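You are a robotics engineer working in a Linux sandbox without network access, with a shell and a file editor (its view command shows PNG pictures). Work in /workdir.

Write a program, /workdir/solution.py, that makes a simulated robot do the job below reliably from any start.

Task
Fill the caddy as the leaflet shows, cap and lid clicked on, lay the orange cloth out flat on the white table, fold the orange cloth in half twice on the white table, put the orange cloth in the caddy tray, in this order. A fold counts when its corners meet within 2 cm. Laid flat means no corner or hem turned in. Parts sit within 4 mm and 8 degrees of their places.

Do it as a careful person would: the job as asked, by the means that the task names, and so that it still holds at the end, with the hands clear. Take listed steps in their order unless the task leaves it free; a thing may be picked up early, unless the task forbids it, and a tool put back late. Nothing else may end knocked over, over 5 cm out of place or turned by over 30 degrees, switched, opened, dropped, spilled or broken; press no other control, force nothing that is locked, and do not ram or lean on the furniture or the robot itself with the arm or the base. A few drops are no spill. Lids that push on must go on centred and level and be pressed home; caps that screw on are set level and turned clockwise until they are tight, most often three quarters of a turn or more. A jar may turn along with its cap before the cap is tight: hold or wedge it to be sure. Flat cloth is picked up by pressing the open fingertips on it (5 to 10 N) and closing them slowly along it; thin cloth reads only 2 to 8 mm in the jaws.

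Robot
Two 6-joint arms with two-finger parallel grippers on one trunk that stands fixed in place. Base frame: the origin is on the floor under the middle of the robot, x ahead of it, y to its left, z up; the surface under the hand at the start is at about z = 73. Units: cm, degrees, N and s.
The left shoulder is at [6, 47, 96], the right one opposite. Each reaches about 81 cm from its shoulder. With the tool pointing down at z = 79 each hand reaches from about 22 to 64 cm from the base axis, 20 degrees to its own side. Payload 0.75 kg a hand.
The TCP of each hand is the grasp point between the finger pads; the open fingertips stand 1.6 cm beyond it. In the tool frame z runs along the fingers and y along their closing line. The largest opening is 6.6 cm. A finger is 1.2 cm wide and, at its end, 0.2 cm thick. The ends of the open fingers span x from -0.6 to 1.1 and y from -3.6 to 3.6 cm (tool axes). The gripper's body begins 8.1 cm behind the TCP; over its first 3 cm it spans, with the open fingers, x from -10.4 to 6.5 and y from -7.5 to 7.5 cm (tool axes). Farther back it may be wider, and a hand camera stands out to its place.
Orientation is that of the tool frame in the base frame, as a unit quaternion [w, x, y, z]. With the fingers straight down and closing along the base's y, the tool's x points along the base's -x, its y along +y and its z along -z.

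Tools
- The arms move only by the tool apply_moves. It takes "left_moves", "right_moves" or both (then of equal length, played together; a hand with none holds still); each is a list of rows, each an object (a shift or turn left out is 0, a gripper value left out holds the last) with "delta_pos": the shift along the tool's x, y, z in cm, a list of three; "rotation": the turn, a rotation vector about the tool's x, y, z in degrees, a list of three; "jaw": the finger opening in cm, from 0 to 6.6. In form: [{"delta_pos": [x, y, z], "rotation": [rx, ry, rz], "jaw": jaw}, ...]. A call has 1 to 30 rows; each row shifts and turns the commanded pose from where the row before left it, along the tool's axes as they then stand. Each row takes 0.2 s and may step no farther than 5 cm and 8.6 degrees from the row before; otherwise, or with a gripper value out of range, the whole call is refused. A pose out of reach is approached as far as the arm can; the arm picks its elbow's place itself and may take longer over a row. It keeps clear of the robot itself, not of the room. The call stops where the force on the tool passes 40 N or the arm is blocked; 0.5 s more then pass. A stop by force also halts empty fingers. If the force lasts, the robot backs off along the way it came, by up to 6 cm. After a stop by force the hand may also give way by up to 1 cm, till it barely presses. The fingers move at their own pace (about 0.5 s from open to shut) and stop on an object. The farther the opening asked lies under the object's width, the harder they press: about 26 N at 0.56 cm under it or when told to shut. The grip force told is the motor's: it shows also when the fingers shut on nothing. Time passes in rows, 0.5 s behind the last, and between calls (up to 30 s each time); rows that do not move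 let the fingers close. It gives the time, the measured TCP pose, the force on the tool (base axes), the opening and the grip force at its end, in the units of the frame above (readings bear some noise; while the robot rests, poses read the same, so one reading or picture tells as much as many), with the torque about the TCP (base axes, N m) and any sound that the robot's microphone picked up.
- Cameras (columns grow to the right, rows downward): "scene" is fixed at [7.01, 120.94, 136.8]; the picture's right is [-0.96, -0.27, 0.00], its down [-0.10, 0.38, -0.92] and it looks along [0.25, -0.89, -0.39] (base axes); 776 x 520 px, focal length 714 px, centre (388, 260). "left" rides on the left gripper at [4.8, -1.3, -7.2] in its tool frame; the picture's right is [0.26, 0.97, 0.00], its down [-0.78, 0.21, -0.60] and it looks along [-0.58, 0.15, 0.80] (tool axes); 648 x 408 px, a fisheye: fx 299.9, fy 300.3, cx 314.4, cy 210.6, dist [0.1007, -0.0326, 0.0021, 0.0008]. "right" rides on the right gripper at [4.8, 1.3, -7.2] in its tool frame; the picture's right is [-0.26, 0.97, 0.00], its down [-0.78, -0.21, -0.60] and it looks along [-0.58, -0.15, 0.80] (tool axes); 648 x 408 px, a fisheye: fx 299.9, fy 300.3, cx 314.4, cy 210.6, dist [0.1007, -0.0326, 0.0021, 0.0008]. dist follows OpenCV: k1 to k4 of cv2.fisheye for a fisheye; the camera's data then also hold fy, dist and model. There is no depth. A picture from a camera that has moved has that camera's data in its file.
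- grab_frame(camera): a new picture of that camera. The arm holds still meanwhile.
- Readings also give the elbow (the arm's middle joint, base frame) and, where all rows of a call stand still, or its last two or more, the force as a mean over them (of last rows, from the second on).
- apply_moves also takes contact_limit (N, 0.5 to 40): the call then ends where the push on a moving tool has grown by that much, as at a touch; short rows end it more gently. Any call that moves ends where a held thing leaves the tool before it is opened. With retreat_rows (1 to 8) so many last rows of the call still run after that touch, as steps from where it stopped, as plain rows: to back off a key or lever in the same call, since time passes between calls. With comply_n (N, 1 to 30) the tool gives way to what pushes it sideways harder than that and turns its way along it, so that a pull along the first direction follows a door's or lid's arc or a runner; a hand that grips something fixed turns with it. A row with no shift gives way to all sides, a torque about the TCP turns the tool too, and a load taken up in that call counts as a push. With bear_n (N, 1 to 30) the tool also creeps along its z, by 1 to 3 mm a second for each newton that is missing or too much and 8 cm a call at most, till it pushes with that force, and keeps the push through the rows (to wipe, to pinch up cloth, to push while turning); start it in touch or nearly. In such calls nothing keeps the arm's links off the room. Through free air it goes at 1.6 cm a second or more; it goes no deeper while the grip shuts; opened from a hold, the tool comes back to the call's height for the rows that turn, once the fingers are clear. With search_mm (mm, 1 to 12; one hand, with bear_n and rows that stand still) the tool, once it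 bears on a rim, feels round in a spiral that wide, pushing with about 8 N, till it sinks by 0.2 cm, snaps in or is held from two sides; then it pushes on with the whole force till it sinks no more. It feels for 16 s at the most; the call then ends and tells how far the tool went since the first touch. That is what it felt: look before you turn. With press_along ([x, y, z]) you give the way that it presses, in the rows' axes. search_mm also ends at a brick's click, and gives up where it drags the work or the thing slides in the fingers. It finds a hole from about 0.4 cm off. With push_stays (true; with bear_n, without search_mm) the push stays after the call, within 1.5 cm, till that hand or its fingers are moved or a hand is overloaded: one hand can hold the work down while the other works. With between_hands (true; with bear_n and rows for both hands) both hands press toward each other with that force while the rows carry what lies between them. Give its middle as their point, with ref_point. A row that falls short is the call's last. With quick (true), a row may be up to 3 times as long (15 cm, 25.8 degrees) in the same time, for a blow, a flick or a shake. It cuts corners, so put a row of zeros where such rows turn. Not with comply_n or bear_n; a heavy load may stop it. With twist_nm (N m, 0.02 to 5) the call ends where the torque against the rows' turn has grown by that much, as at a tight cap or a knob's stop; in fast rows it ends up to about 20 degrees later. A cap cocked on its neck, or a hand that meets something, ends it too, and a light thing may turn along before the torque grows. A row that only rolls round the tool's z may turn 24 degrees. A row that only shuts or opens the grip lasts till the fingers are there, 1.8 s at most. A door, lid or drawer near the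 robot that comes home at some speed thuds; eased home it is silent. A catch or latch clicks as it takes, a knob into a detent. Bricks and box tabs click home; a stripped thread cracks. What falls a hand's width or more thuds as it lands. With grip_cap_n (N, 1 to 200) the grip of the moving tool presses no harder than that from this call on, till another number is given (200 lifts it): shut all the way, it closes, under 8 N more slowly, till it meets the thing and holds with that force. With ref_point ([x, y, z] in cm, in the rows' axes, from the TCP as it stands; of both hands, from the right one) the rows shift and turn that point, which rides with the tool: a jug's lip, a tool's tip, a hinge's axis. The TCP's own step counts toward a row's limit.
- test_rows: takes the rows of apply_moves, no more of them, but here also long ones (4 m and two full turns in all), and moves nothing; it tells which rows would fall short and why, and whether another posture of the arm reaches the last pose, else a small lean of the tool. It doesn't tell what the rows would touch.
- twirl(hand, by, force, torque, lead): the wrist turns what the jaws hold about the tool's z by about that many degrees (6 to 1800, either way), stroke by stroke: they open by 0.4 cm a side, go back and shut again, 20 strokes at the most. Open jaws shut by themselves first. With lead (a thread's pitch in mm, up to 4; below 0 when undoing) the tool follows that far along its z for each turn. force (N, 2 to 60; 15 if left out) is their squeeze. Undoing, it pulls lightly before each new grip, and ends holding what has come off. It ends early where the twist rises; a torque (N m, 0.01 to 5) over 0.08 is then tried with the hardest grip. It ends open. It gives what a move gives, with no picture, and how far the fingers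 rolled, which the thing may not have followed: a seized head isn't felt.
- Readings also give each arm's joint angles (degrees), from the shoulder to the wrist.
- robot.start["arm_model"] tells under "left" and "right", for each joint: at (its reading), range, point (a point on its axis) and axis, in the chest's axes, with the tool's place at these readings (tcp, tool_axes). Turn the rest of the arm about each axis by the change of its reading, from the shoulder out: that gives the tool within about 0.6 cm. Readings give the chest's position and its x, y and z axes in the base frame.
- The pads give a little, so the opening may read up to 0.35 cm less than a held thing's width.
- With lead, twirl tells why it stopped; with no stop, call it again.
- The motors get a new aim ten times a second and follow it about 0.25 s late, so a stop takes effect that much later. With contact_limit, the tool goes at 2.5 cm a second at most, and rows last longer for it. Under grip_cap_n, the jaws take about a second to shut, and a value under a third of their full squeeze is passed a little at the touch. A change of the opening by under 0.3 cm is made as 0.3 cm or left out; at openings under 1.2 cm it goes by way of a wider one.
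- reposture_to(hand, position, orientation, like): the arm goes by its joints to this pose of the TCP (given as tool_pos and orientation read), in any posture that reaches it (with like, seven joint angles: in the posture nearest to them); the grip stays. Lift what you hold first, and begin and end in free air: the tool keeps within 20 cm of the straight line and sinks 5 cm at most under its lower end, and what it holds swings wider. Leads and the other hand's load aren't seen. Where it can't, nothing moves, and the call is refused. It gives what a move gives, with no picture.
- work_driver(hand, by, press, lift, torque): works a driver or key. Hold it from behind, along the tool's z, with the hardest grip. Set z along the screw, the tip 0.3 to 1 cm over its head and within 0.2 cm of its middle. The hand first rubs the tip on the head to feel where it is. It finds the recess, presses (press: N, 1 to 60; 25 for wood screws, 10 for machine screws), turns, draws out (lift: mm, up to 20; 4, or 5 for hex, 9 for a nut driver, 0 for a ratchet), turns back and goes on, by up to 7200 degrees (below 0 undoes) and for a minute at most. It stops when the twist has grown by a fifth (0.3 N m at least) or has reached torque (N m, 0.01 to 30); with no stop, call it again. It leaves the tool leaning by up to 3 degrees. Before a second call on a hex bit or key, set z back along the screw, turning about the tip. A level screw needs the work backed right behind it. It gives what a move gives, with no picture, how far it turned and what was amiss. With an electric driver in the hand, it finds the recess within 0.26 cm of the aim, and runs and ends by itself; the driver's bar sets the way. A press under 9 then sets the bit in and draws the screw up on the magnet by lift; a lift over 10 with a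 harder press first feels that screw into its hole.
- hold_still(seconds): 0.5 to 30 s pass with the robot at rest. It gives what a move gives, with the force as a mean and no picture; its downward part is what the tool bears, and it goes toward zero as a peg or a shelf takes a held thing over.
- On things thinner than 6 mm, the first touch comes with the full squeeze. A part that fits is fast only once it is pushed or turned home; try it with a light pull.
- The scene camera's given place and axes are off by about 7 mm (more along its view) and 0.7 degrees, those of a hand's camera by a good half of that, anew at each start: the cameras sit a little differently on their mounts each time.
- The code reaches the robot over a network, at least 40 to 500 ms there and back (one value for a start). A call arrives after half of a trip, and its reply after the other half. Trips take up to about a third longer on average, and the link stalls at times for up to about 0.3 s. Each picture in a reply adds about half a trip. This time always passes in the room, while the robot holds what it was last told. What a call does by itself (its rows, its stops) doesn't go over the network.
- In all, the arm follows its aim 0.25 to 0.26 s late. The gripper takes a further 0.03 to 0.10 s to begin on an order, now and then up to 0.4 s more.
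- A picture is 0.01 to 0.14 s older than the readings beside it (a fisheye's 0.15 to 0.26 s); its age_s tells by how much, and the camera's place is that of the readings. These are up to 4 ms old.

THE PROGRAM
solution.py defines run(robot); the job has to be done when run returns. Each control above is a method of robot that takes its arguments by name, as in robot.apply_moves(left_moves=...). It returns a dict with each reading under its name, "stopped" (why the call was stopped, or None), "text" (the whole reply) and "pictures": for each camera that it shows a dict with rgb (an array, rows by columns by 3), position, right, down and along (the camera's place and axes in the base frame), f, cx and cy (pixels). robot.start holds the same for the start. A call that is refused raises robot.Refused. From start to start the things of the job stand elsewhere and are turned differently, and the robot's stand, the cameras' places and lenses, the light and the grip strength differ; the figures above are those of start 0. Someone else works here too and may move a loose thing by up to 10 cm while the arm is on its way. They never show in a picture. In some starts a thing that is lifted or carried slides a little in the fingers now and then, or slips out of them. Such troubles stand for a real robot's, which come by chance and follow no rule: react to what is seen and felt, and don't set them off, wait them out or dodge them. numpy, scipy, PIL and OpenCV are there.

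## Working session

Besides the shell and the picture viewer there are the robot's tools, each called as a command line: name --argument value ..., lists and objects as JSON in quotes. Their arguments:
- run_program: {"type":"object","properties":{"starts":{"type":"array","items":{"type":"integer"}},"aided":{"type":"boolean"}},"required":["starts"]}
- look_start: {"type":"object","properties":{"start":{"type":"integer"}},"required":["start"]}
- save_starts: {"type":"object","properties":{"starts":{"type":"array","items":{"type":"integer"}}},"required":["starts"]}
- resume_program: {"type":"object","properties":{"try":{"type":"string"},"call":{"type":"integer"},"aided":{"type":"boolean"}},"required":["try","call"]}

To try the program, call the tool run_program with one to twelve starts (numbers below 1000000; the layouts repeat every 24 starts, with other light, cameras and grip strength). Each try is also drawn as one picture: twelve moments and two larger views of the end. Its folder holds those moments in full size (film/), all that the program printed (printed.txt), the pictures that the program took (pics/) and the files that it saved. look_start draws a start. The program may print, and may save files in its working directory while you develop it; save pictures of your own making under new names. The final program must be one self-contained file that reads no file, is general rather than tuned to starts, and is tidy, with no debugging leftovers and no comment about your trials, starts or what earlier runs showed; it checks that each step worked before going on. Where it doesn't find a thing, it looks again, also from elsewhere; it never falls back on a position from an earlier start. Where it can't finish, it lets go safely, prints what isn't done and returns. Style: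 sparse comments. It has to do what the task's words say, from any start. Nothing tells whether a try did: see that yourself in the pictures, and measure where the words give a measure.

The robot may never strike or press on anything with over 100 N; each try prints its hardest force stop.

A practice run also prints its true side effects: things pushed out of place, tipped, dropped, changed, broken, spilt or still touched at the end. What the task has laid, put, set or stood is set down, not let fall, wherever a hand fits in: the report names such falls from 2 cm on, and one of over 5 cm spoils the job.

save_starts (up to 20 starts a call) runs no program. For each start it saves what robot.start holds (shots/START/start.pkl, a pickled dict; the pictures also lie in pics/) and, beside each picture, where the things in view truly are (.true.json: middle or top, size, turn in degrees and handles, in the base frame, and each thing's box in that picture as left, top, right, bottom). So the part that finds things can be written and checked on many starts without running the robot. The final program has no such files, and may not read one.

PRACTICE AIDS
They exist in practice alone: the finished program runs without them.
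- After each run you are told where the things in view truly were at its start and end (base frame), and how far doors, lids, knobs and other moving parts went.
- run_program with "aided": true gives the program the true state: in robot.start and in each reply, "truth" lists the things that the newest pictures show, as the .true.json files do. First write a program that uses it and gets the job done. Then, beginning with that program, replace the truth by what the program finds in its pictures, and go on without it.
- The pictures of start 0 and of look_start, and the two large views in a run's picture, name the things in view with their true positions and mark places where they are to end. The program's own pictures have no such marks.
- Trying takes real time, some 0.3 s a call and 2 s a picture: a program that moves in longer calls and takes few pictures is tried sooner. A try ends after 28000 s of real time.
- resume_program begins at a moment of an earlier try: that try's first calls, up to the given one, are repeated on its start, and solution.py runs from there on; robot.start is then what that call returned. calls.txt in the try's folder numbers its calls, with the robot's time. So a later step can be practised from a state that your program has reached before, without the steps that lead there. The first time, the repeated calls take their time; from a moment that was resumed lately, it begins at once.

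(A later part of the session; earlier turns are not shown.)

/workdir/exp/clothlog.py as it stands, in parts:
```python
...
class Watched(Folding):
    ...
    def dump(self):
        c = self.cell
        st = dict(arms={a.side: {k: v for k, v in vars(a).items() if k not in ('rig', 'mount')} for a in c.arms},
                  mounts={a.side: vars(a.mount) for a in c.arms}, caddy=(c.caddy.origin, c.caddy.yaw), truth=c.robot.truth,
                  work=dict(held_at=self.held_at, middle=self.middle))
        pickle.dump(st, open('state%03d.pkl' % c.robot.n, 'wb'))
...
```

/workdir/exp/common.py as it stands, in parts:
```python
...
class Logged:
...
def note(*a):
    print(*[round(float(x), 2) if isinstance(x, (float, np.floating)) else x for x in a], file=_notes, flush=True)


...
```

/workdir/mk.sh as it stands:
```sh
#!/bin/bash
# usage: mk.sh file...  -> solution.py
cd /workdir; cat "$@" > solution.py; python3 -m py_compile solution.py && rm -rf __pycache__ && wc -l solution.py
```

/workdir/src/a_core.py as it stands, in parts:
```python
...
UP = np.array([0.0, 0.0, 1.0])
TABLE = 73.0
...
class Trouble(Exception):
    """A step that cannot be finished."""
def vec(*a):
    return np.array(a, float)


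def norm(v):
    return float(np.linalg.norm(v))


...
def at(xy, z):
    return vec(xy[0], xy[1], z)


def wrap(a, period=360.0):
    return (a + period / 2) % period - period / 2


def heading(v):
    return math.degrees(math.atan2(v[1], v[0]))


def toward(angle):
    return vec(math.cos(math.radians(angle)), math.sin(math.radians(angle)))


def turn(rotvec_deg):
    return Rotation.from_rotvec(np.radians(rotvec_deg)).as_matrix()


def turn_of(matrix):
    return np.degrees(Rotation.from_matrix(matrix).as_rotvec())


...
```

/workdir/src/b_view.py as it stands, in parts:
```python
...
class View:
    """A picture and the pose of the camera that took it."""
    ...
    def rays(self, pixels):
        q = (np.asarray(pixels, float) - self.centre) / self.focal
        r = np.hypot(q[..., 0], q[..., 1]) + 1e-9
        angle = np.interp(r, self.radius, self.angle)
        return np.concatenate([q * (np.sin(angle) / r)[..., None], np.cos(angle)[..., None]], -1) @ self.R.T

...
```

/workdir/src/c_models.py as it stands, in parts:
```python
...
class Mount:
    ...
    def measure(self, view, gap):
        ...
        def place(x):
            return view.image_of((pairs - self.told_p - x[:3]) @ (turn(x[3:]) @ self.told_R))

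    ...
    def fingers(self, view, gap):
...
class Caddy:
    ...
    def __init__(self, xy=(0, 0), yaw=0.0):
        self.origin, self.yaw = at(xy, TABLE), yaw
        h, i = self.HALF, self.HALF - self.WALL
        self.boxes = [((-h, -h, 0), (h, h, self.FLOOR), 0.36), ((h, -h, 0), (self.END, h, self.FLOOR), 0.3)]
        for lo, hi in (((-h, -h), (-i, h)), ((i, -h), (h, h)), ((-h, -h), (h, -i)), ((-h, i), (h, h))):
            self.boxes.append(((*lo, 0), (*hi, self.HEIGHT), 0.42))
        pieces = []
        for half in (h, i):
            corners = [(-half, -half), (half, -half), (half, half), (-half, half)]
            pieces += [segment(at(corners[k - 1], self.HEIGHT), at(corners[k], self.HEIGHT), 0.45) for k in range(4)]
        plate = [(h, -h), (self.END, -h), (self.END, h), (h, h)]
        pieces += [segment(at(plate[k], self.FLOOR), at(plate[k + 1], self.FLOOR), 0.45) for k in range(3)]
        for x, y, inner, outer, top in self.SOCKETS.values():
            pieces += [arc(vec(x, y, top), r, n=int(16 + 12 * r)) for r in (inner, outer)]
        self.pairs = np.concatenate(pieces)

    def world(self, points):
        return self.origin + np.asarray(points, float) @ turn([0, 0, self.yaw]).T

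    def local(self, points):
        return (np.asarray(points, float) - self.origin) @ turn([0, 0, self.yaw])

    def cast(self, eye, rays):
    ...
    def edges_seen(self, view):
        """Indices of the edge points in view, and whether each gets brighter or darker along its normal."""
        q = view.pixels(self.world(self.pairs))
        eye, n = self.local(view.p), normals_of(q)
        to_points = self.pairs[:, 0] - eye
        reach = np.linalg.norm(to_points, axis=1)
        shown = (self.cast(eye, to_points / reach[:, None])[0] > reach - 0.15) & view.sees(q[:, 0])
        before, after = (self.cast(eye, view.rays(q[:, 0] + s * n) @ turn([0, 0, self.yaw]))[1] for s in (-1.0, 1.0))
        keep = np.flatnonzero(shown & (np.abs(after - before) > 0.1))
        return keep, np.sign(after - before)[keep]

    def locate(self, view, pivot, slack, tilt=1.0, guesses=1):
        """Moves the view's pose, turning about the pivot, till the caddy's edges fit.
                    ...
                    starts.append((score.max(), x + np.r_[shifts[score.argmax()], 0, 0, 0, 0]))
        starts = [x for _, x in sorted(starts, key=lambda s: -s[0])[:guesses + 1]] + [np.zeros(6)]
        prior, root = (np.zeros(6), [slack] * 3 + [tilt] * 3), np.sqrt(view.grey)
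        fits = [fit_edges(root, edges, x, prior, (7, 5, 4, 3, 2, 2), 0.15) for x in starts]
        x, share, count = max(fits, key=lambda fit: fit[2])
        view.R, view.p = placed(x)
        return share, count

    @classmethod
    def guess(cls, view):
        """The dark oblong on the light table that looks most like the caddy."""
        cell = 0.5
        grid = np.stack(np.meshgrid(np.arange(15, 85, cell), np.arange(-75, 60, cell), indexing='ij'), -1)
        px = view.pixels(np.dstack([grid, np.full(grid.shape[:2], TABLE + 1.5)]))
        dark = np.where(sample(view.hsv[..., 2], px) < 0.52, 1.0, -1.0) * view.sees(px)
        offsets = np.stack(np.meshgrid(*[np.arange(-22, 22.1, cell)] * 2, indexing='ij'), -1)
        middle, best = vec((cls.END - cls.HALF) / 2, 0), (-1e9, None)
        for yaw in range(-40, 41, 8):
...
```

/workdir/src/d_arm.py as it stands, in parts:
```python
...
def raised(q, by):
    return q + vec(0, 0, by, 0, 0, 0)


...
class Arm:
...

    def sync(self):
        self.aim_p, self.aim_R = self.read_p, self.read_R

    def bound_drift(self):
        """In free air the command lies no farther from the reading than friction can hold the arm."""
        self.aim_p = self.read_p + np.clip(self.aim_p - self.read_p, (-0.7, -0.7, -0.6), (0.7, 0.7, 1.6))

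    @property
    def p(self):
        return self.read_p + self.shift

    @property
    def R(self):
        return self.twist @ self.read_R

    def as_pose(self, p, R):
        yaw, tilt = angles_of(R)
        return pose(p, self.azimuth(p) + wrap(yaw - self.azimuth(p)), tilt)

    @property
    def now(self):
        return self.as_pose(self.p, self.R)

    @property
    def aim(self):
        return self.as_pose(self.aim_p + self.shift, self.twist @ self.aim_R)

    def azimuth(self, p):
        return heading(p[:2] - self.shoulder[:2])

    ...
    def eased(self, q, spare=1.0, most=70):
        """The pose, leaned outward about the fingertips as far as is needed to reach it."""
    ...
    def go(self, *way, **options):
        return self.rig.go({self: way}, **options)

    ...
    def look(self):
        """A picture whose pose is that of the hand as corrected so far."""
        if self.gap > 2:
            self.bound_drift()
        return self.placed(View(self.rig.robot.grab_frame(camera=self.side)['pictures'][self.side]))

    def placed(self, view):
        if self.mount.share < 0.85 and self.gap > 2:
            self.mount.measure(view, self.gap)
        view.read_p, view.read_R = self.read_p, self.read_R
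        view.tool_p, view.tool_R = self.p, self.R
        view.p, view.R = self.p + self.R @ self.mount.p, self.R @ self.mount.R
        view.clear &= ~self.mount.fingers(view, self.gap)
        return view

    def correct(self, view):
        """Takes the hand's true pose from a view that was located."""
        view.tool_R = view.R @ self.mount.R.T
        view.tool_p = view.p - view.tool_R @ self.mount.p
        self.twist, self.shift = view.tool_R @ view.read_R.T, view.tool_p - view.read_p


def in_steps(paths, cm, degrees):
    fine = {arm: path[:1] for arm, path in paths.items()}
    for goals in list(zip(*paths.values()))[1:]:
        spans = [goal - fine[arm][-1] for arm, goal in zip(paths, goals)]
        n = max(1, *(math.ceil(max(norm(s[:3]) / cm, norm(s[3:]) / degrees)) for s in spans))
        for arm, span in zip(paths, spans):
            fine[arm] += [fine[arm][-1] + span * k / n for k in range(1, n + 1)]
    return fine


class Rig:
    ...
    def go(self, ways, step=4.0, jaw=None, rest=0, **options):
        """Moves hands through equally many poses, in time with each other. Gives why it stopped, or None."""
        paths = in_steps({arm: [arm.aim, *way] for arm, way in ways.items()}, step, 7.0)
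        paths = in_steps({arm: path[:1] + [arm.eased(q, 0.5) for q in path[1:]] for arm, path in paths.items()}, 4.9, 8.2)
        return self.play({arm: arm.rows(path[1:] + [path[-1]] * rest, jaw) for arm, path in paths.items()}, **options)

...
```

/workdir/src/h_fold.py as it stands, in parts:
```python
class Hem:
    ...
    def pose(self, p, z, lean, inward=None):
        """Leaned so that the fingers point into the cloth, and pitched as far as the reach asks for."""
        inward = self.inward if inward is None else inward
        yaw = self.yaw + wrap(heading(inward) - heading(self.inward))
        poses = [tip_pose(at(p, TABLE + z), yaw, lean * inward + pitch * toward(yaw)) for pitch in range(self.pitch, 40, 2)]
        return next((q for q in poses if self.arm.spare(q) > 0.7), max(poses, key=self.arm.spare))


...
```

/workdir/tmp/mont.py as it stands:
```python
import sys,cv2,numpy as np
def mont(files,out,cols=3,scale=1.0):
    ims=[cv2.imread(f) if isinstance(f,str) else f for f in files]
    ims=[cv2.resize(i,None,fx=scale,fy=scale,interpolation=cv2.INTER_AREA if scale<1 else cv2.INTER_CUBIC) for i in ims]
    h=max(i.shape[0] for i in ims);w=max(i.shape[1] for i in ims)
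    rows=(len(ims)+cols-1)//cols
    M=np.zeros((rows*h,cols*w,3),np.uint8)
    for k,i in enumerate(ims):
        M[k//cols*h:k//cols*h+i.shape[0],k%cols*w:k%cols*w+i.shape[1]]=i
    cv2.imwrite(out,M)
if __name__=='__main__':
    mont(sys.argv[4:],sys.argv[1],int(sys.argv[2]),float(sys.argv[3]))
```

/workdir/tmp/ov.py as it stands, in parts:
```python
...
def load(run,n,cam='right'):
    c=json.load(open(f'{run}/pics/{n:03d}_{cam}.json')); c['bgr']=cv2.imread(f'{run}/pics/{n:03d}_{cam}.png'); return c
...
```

```bash
cd /workdir && ls runs; cat exp/e1.py exp/e2.py; cat tmp/mc.py tmp/mm.py; ls runs/002*/pics | head -50
```

```text
003_start0
004_start0
004_start1
004_start12
005_start2
005_start3
005_start4
005_start5
006_start0
006_start4
007_start0
007_start16
007_start19
007_start3
007_start7
007_start9
008_start0
008_start1
008_start17
008_start9
009_start0
009_start1
009_start10
009_start14
009_start2
009_start3
009_start4
009_start8
009_start9
010_start0
010_start1
010_start10
010_start14
010_start2
010_start3
010_start5
010_start6
010_start7
010_start9
011_start3
012_start7
013_start3
014_start3
015_start3
016_start3
017_start3
018_start3
019_start3
020_start3
021_start3
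022_start3
023_start3
024_start3

def run(robot):
    robot = Logged(robot)
    print(str(robot.start['truth'])[:300])
    T = truth_of(robot.start)
    L, Rr = XArm(robot, 'left'), XArm(robot, 'right')
    c = vec(*T['cleaning caddy']['centre']); k = vec(*T['orange cloth']['centre'])
    L.go([k[0] - 14, k[1] + 6, 104], [-20, 0], rest=1); L.shot()
    L.go([k[0] - 12, k[1] + 8, 90], [-45, 10], rest=1); L.shot()
    L.go([35, 35, 100], [0, 0])
    sock = c + [9.3, 0, 0]
    for d, z, yaw, lean in [((-22, 0), 104, 0, 0), ((-14, 0), 96, 0, 0), ((-8, 0), 90, 0, 0), ((-6, -4), 90, 25, 20), ((0, -6), 84, 25, 20), ((0, 0), 84, 25, 20), ((-1, 5), 84, 30, 25),
                            ((-6, -6), 92, 90, 0), ((-6, -2), 92, 170, -20), ((-1, -3), 86, 170, -25), ((-28, 0), 97, 0, 0), ((-28, 0), 97, 40, 15), ((-28, 14), 97, 90, 0), ((-22, 0), 104, 0, 0)]:
        r = Rr.go([sock[0] + d[0], sock[1] + d[1], z], [yaw, lean], rest=1)
        print(np.round(Rr.p - Rr.cp, 2), np.round(angles_of(Rr.R) - Rr.ca, 1), Rr.q, Rr.f, r['time'], '%.0f' % (time.time() - robot.t0))
        Rr.shot()
    Rr.shot('scene')

def run(robot):
    robot = Logged(robot)
    T = truth_of(robot.start)
    L, Rr = XArm(robot, 'left'), XArm(robot, 'right')
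    c = vec(*T['cleaning caddy']['centre'])
    L.go([40, c[1] + 48, 86], [0, -30], rest=1); L.shot()
    for j in (4.5, 3.0, 1.2, 0.0):
        L.go(L.cp, jaw=j, rest=3); L.shot(); print(L.gap, end=' ')
    L.go([35, 40, 100], [0, 0], jaw=6.6)
    for n in ['putty tin', 'putty lid', 'dust brush', 'screen spray', 'spray cap']:
        p = vec(*T[n]['centre']); top = T[n]['foot_top_z'][1]
        if norm(p[:2] - Rr.sh[:2]) > 64: continue
        yaw = Rr.az(p)
        Rr.go(at(Rr.cp, 92)); Rr.go(at(p, 92), [yaw, 15])
        Rr.go(at(p - at(toward(yaw) * 2, 0), top + 6), [yaw, 15], rest=1); Rr.shot()
        Rr.go(at(p, top + 2.8), [yaw, 15], rest=1); Rr.shot()
import sys,cv2,glob,numpy as np
sys.path.insert(0,'/workdir/tmp')
from mont import mont
# usage: mc.py cols scale crop cam run[:i,j,k] ...   (i = index among that camera's pictures)
cols,sc,crop,cam=int(sys.argv[1]),float(sys.argv[2]),sys.argv[3],sys.argv[4]
ims=[]
for a in sys.argv[5:]:
    run,_,idx=a.partition(':'); fs=sorted(glob.glob(f'runs/{run}/pics/*_{cam}.png'),key=lambda f:int(f.split('/')[-1].split('_')[0]))
    for f in ([fs[int(i)] for i in idx.split(',')] if idx else fs):
        im=cv2.imread(f)
        if crop!='-':
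            x0,y0,x1,y1=map(int,crop.split(',')); im=im[y0:y1,x0:x1]
        im=np.ascontiguousarray(np.clip((im/255.)**0.85*275,0,255).astype(np.uint8)); cv2.putText(im,run[:3]+'/'+f.split('/')[-1][:3],(5,16),0,.5,(0,255,0),1); ims.append(im)
mont(ims,'tmp/m.png',cols,sc)
import sys,cv2,glob,numpy as np
sys.path.insert(0,'/workdir/tmp')
from mont import mont
# usage: mm.py rundir cols scale [crop x0,y0,x1,y1|-] n n n ...
run,cols,sc,crop=sys.argv[1],int(sys.argv[2]),float(sys.argv[3]),sys.argv[4]
ims=[]
for n in sys.argv[5:]:
    f=glob.glob(f'{run}/pics/{int(n):03d}_*.png')[0]; im=cv2.imread(f)
    if 'scene' in f: im=cv2.resize(im[100:406,150:636],(648,408))
    if crop!='-':
        x0,y0,x1,y1=map(int,crop.split(',')); im=im[y0:y1,x0:x1]
    im=np.ascontiguousarray(np.clip((im/255.)**0.8*270,0,255).astype(np.uint8)); cv2.putText(im,n,(5,20),0,.7,(0,255,0),2); ims.append(im)
mont(ims,'tmp/m.png',cols,sc)ls: cannot access 'runs/002*/pics': No such file or directory
```

```bash
cd /workdir && python3 - <<'E'
import json,glob
for s in range(24):
    T={}
    for f in glob.glob(f'shots/{s}/pics/*.true.json'):
        for t in json.load(open(f))['things']: T[t['name']]=t
    tr=T['caddy tray']['top']
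    print(s,'tray',tr[:2],' '.join('%s(%.0f,%.0f)'%(n.split()[-1],*T[n]['centre'][:2]) for n in ['putty tin','putty lid','dust brush','screen spray','spray cap','orange cloth','leaflet'] if n in T))
E
```

```text
0 tray [45.3, -25.0] tin(28,-33) lid(36,-3) brush(28,-21) spray(32,-15) cap(34,12) cloth(54,1) leaflet(77,-3)
1 tray [45.3, -35.0] tin(32,-43) lid(42,-21) brush(32,-36) spray(29,-20) cap(29,-11) cloth(54,-11)
2 tray [50.3, -30.0] tin(32,-24) lid(40,3) brush(34,-34) spray(43,-12) cap(31,-13) cloth(58,-3)
3 tray [50.3, -30.0] tin(36,-38) lid(34,-24) brush(36,-30) spray(39,-1) cap(44,-13) cloth(55,-5)
4 tray [45.3, -20.0] tin(29,-28) lid(30,-11) brush(31,-21) spray(33,-3) cap(39,4) cloth(49,10) leaflet(74,-4)
5 tray [45.3, -20.0] tin(29,-27) lid(33,6) brush(30,-16) spray(36,-4) cap(36,15) cloth(53,3)
6 tray [45.3, -25.0] tin(29,-32) lid(37,14) brush(29,-23) spray(29,-17) cap(33,-11) cloth(51,-2) leaflet(76,-14)
7 tray [45.3, -40.0] tin(34,-26) lid(31,-15) brush(30,-44) spray(39,-2) cap(29,-38) cloth(52,-17)
8 tray [45.3, -30.0] tin(30,-39) lid(38,4) brush(31,-26) spray(36,-15) cap(38,-7) cloth(57,-8) leaflet(74,-11)
9 tray [45.3, -35.0] tin(30,-44) lid(36,-20) brush(29,-37) spray(31,-27) cap(33,2) cloth(53,-13)
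10 tray [45.3, -35.0] tin(28,-42) lid(36,-12) brush(29,-35) spray(32,-6) cap(38,-20) cloth(51,-10)
11 tray [45.3, -25.0] tin(30,-16) lid(31,-5) brush(30,-26) spray(42,-12) cap(32,-34) cloth(54,-0) leaflet(74,-7)
12 tray [50.3, -25.0] tin(34,-35) lid(46,16) brush(36,-21) spray(38,-9) cap(32,-5) cloth(58,1)
13 tray [45.3, -25.0] tin(28,-33) lid(31,3) brush(31,-25) spray(34,15) cap(33,-6) cloth(49,-0)
14 tray [45.3, -25.0] tin(28,-33) lid(29,-9) brush(31,-26) spray(32,-20) cap(34,-2) cloth(48,-2) leaflet(76,-4)
15 tray [45.3, -30.0] tin(31,-40) lid(29,4) brush(31,-31) spray(40,-16) cap(28,-20) cloth(56,-8)
16 tray [45.3, -40.0] tin(29,-49) lid(33,-15) brush(29,-41) spray(39,-8) cap(35,-27) cloth(53,-13) leaflet(74,-23)
17 tray [45.3, -20.0] tin(30,-29) lid(34,-2) brush(30,-19) spray(36,5) cap(35,15) cloth(51,8) leaflet(76,-1)
18 tray [45.3, -35.0] tin(30,-47) lid(36,-2) brush(28,-32) spray(37,-21) cap(33,-14) cloth(51,-11)
19 tray [45.3, -30.0] tin(32,-37) lid(28,-11) brush(32,-29) spray(44,4) cap(38,-13) cloth(54,-2) leaflet(75,-19)
20 tray [45.3, -25.0] tin(30,-14) lid(32,-0) brush(31,-29) spray(37,8) cap(40,-8) cloth(53,1) leaflet(74,-14)
21 tray [50.3, -30.0] tin(35,-41) lid(43,-12) brush(33,-26) spray(35,-0) cap(32,-12) cloth(61,-4) leaflet(79,-16)
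22 tray [45.3, -30.0] tin(30,-37) lid(30,-1) brush(28,-30) spray(39,-14) cap(30,-14) cloth(53,-7) leaflet(72,-20)
23 tray [45.3, -25.0] tin(28,-33) lid(33,-6) brush(31,-22) spray(30,-14) cap(40,-11) cloth(53,-2) leaflet(73,-11)
```

```bash
cd /workdir && ls runs/005_start2/pics runs/004_start0/pics | tr '\n' ' '; python3 tmp/mc.py 4 1.3 150,0,500,260 right 005_start3:1,2,3,4,5,6,7,8,9,10 004_start0:5,6
```

```text
runs/004_start0/pics: 000_left.json 000_left.png 000_right.json 000_right.png 000_scene.json 000_scene.png 002_left.json 002_left.png 004_left.json 004_left.png 008_right.json 008_right.png 010_right.json 010_right.png 012_right.json 012_right.png 015_right.json 015_right.png 017_right.json 017_right.png 019_right.json 019_right.png 021_right.json 021_right.png 024_right.json 024_right.png 026_right.json 026_right.png 028_right.json 028_right.png 031_right.json 031_right.png 033_right.json 033_right.png 035_right.json 035_right.png 038_right.json 038_right.png 039_scene.json 039_scene.png  runs/005_start2/pics: 000_left.json 000_left.png 000_right.json 000_right.png 000_scene.json 000_scene.png 002_left.json 002_left.png 004_left.json 004_left.png 007_left.json 007_left.png 009_left.json 009_left.png 011_left.json 011_left.png 017_right.json 017_right.png 020_right.json 020_right.png 024_right.json 024_right.png 027_right.json 027_right.png 032_right.json 032_right.png 034_right.json 034_right.png 039_right.json 039_right.png 041_right.json 041_right.png 046_right.json 046_right.png 048_right.json 048_right.png 
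```

View /workdir/tmp/m.png

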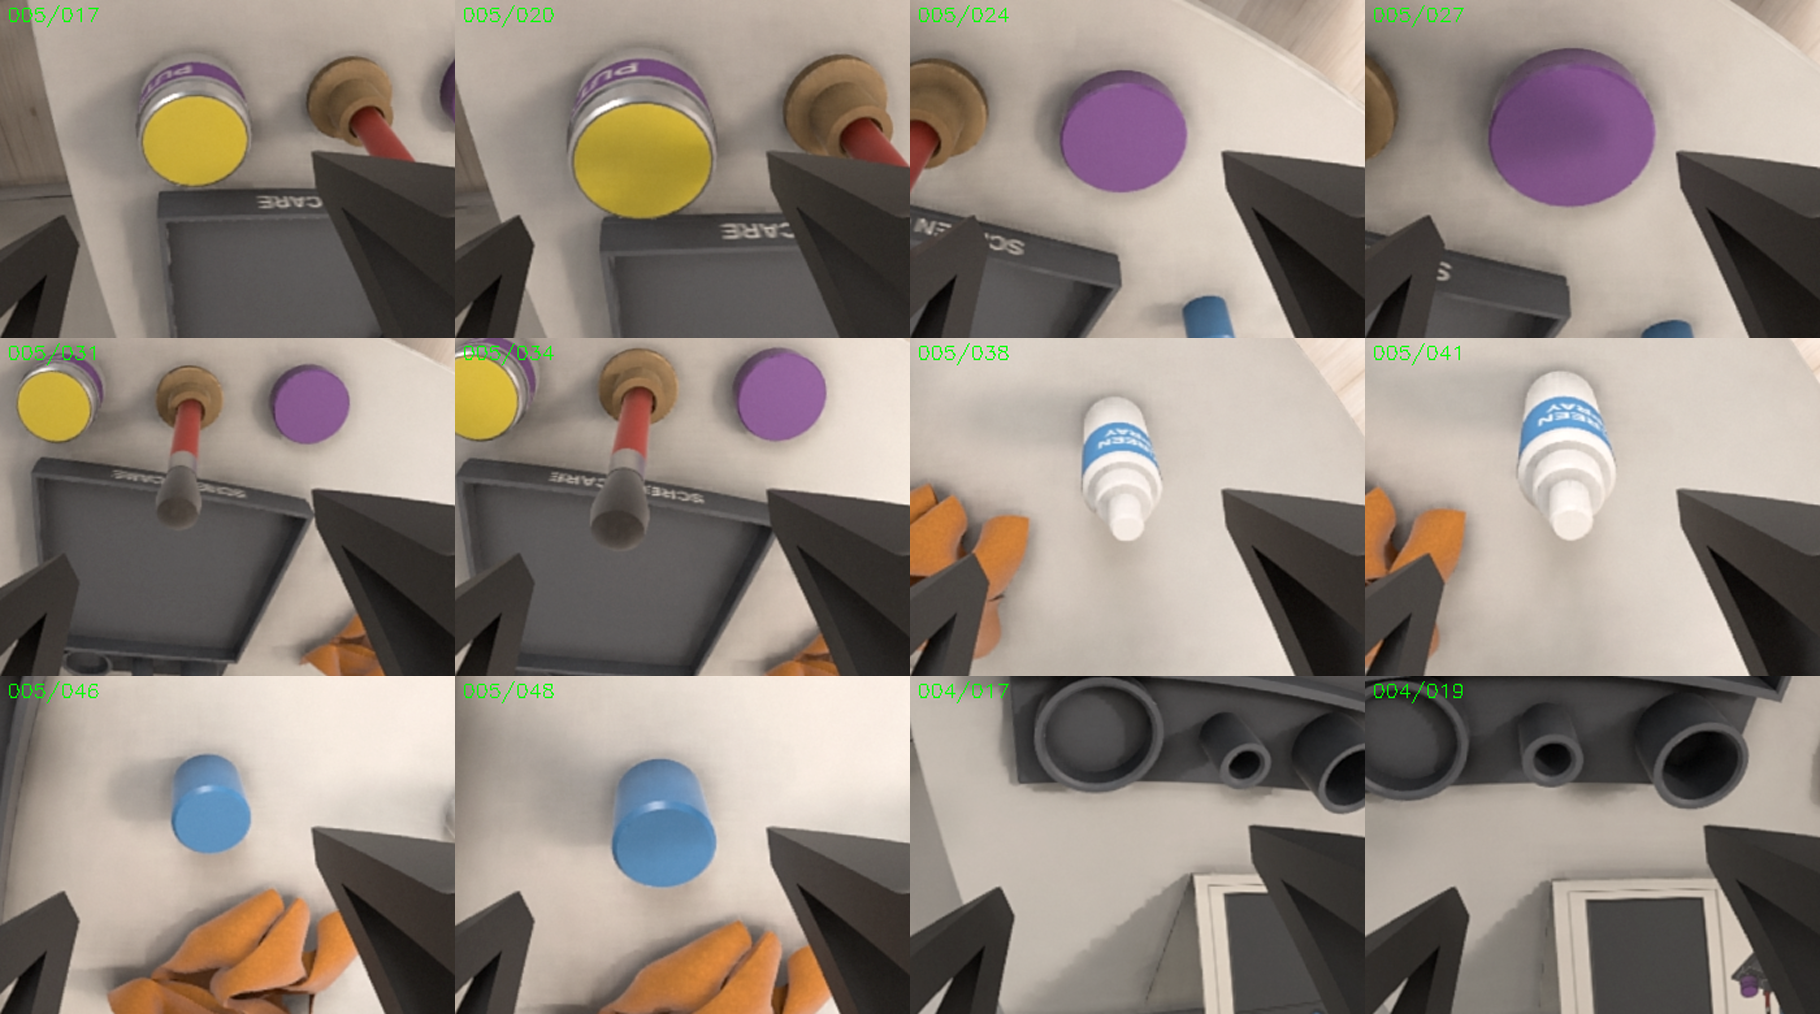

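```bash
cd /workdir
python3 - <<'E'
import re
p='src/d_arm.py'; s=open(p).read()
old=s[s.index("    def placed(self, view):"):s.index("def in_steps")]
new='''    def placed(self, view):
        if self.mount.share < 0.85 and self.gap > 6:
            self.mount.measure(view, self.gap)
        view.arm, view.read_p, view.read_R = self, self.read_p, self.read_R
        view.whole = view.clear
        view.clear = view.clear & ~self.mount.fingers(view, self.gap)
        return self.reckon(view)

    def reckon(self, view):
        view.R = self.twist @ view.read_R @ self.mount.R
        view.p = view.read_p + self.shift + self.twist @ view.read_R @ self.mount.p
        return view

    def errors_in(self, view):
        """The twist and the shift that a view which was placed by the caddy asks for."""
        R = view.R @ self.mount.R.T
        return R @ view.read_R.T, view.p - R @ self.mount.p - view.read_p


'''
s=s.replace(old,new); open(p,'w').write(s)
p='src/c_models.py'; s=open(p).read()
s=s.replace("self.origin, self.yaw = at(xy, TABLE), yaw\n","self.origin, self.R = at(xy, TABLE), turn([0, 0, yaw])\n")
s=s.replace('''    def world(self, points):
        return self.origin + np.asarray(points, float) @ turn([0, 0, self.yaw]).T

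    def local(self, points):
        return (np.asarray(points, float) - self.origin) @ turn([0, 0, self.yaw])
''','''    @property
    def yaw(self):
        return heading(self.R[:, 0])

    def world(self, points):
        return self.origin + np.asarray(points, float) @ self.R.T

    def local(self, points):
        return (np.asarray(points, float) - self.origin) @ self.R
''')
s=s.replace("view.rays(q[:, 0] + s * n) @ turn([0, 0, self.yaw]))[1]","view.rays(q[:, 0] + s * n) @ self.R)[1]")
s=s.replace('''    @classmethod
    def guess(''','''    def seen_in(self, view, slack, tilt, guesses=1):
        """The caddy where a view shows it, or None if it is not near its place."""
        R, p, seen = view.R, view.p, Caddy(self.origin, self.yaw)
        share, count = seen.locate(view, view.read_p, slack, tilt, guesses)
        E = R @ view.R.T
        seen.origin, seen.R, seen.share, seen.count = p + E @ (seen.origin - view.p), E @ seen.R, share, count
        view.R, view.p = R, p
        return seen if share > 0.45 and count > 50 else None

    @classmethod
    def guess(''')
open(p,'w').write(s)
E
cat > src/e_cell.py <<'E'


# ---------------------------------------------------------------- the work place

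class Cell(Rig):
    """The arms, and the caddy by which their readings are corrected."""

    def __init__(self, robot):
        super().__init__(robot)
        self.caddy = None
        self.views = [arm.placed(View(robot.start['pictures'][arm.side])) for arm in self.arms]

    def home(self, arm):
        return pose(arm.shoulder + vec(25, -3 * arm.sign, 4), 0)

    def park(self, *arms):
        ways = {arm: [raised(arm.aim, max(0, 92 - arm.aim[2])), self.home(arm)]
                for arm in arms if norm(arm.aim - self.home(arm)) > 3}
        if ways:
            self.go(ways, step=4.8)

    def look_from(self, arm, q):
        """A picture from high up, with the other arm out of the way."""
        self.park(*[other for other in self.arms if other is not arm and abs(other.p[1] - q[1]) < 36])
        arm.go(raised(arm.aim, max(0, 92 - arm.aim[2])), arm.eased(q), step=4.8, rest=1)
        return arm.look()

    def facing(self, arm, p, target):
        """A pose at p that has the target in the open part of the picture."""
        yaw = arm.azimuth(p) + np.clip(wrap(heading(target - p) - arm.azimuth(p)), -150, 150)
        lean = math.degrees(math.atan2(norm((target - p)[:2]) + 4.8, p[2] + 7.2 - target[2])) - 24
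        return pose(p, yaw, np.clip(lean, -15, 45) * toward(yaw))

    def find_caddy(self, view=None):
        places = [vec(30, y, 108) for y in (-25, -42, -8)]
        if self.caddy:
            places.insert(0, at(self.caddy.origin - vec(16, 0, 0), 106))
        for p in [None] * bool(view) + places:
            view = view if p is None else self.look_from(self.right, pose(p, 0))
            seen = Caddy.guess(view).seen_in(view, 3, 3.5, 8)
            if seen and seen.count > 90:
                self.caddy = seen
                return view
        raise Trouble('the caddy was not found')

    def sight(self, view, slack, tilt):
        """Places a view by the caddy. Gives the errors of its arm, or None."""
        share, count = self.caddy.locate(view, view.read_p, slack, tilt, 8)
        return view.arm.errors_in(view) if share > 0.45 and count > 80 else None

    def calibrate_right(self, first):
        """Sees the caddy from several places and puts it where these agree best with the readings."""
        arm, seen = self.right, self.caddy
        self.caddy = Caddy(seen.origin, seen.yaw)
        arm.twist = self.caddy.R @ seen.R.T @ arm.twist
        views, errors = [], []
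        for y in (None, 17, -13):
            p = y and at(self.caddy.origin + vec(-16, y, 0), 102)
            view = self.look_from(arm, self.facing(arm, p, self.caddy.origin)) if y else first
            self.views += [view] * bool(y)
            error = self.sight(arm.reckon(view), 3, 2.5)
            if error:
                arm.twist, arm.shift = error
                views.append(view.read_p)
                errors.append(error)
        if len(views) < 2:
            return False
        read, twists, shifts = np.array(views), *map(np.array, zip(*errors))
        a, b = (points - points.mean(0) for points in (read + shifts, read))
        spin = turn([0, 0, heading((np.sum(a[:, :2] * b[:, :2]), np.sum(a[:, 0] * b[:, 1] - a[:, 1] * b[:, 0])))])
        self.caddy = Caddy(read.mean(0) + spin @ (self.caddy.origin - (read + shifts).mean(0)), self.caddy.yaw + turn_of(spin)[2])
        arm.twist = spin @ Rotation.from_matrix(twists).mean().as_matrix()
        arm.shift = shifts.mean(0) * UP
        note('CAL R', len(views), 'resid', np.abs(a @ spin.T - b).max(), 'twists', np.array([turn_of(spin @ t) for t in twists]).round(1).tolist(), 'z', shifts[:, 2])
        return np.abs(a @ spin.T - b).max() < 1.0

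    def calibrate_left(self):
        arm, middle = self.left, self.caddy.origin
        self.views.append(self.look_from(arm, self.facing(arm, vec(30, max(middle[1] + 22, -8), 102), middle)))
        for slack, tilt in ((0.6, 3.5), (0.1, 2.0)):
            error = self.sight(arm.reckon(self.views[-1]), slack, tilt)
            if not error:
                return False
            arm.twist = error[0]
            note('CAL L', turn_of(error[0]), error[1])
        return True

    def calibrate(self):
        for attempt in range(3):
            if self.calibrate_right(self.find_caddy(None if attempt else self.views[1])) and self.calibrate_left():
                for view in self.views:
                    view.arm.reckon(view)
                return
            self.right.twist, self.right.shift = np.eye(3), np.zeros(3)
        raise Trouble('the cameras could not be set by the caddy')
E
cat > exp/p1.py <<'E'

def run(robot):
    robot = Logged(robot)
    c = Cell(robot)
    c.calibrate()
    t = robot.truth['caddy tray']
    note('caddy err', c.caddy.origin[:2] - t['top'][:2], c.caddy.yaw - t['yaw'] - 90)
    o = c.caddy.origin
    c.look_from(c.left, pose(vec(32, o[1] + 38, 106), 0, (-5, 0)))
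    c.look_from(c.right, pose(vec(32, min(o[1] + 22, -8), 104), 0, (-5, 0)))
    c.look_from(c.right, pose(vec(32, o[1] - 3, 106), 0, (-5, 0)))
    pickle.dump(dict(arms={a.side: (a.twist, a.shift, vars(a.mount)) for a in c.arms}, caddy=(c.caddy.origin, c.caddy.yaw), truth=robot.truth), open('cal.pkl', 'wb'))
E
./mk.sh src/[a-e]_*.py exp/common.py exp/p1.py
```

```text
947 solution.py
```

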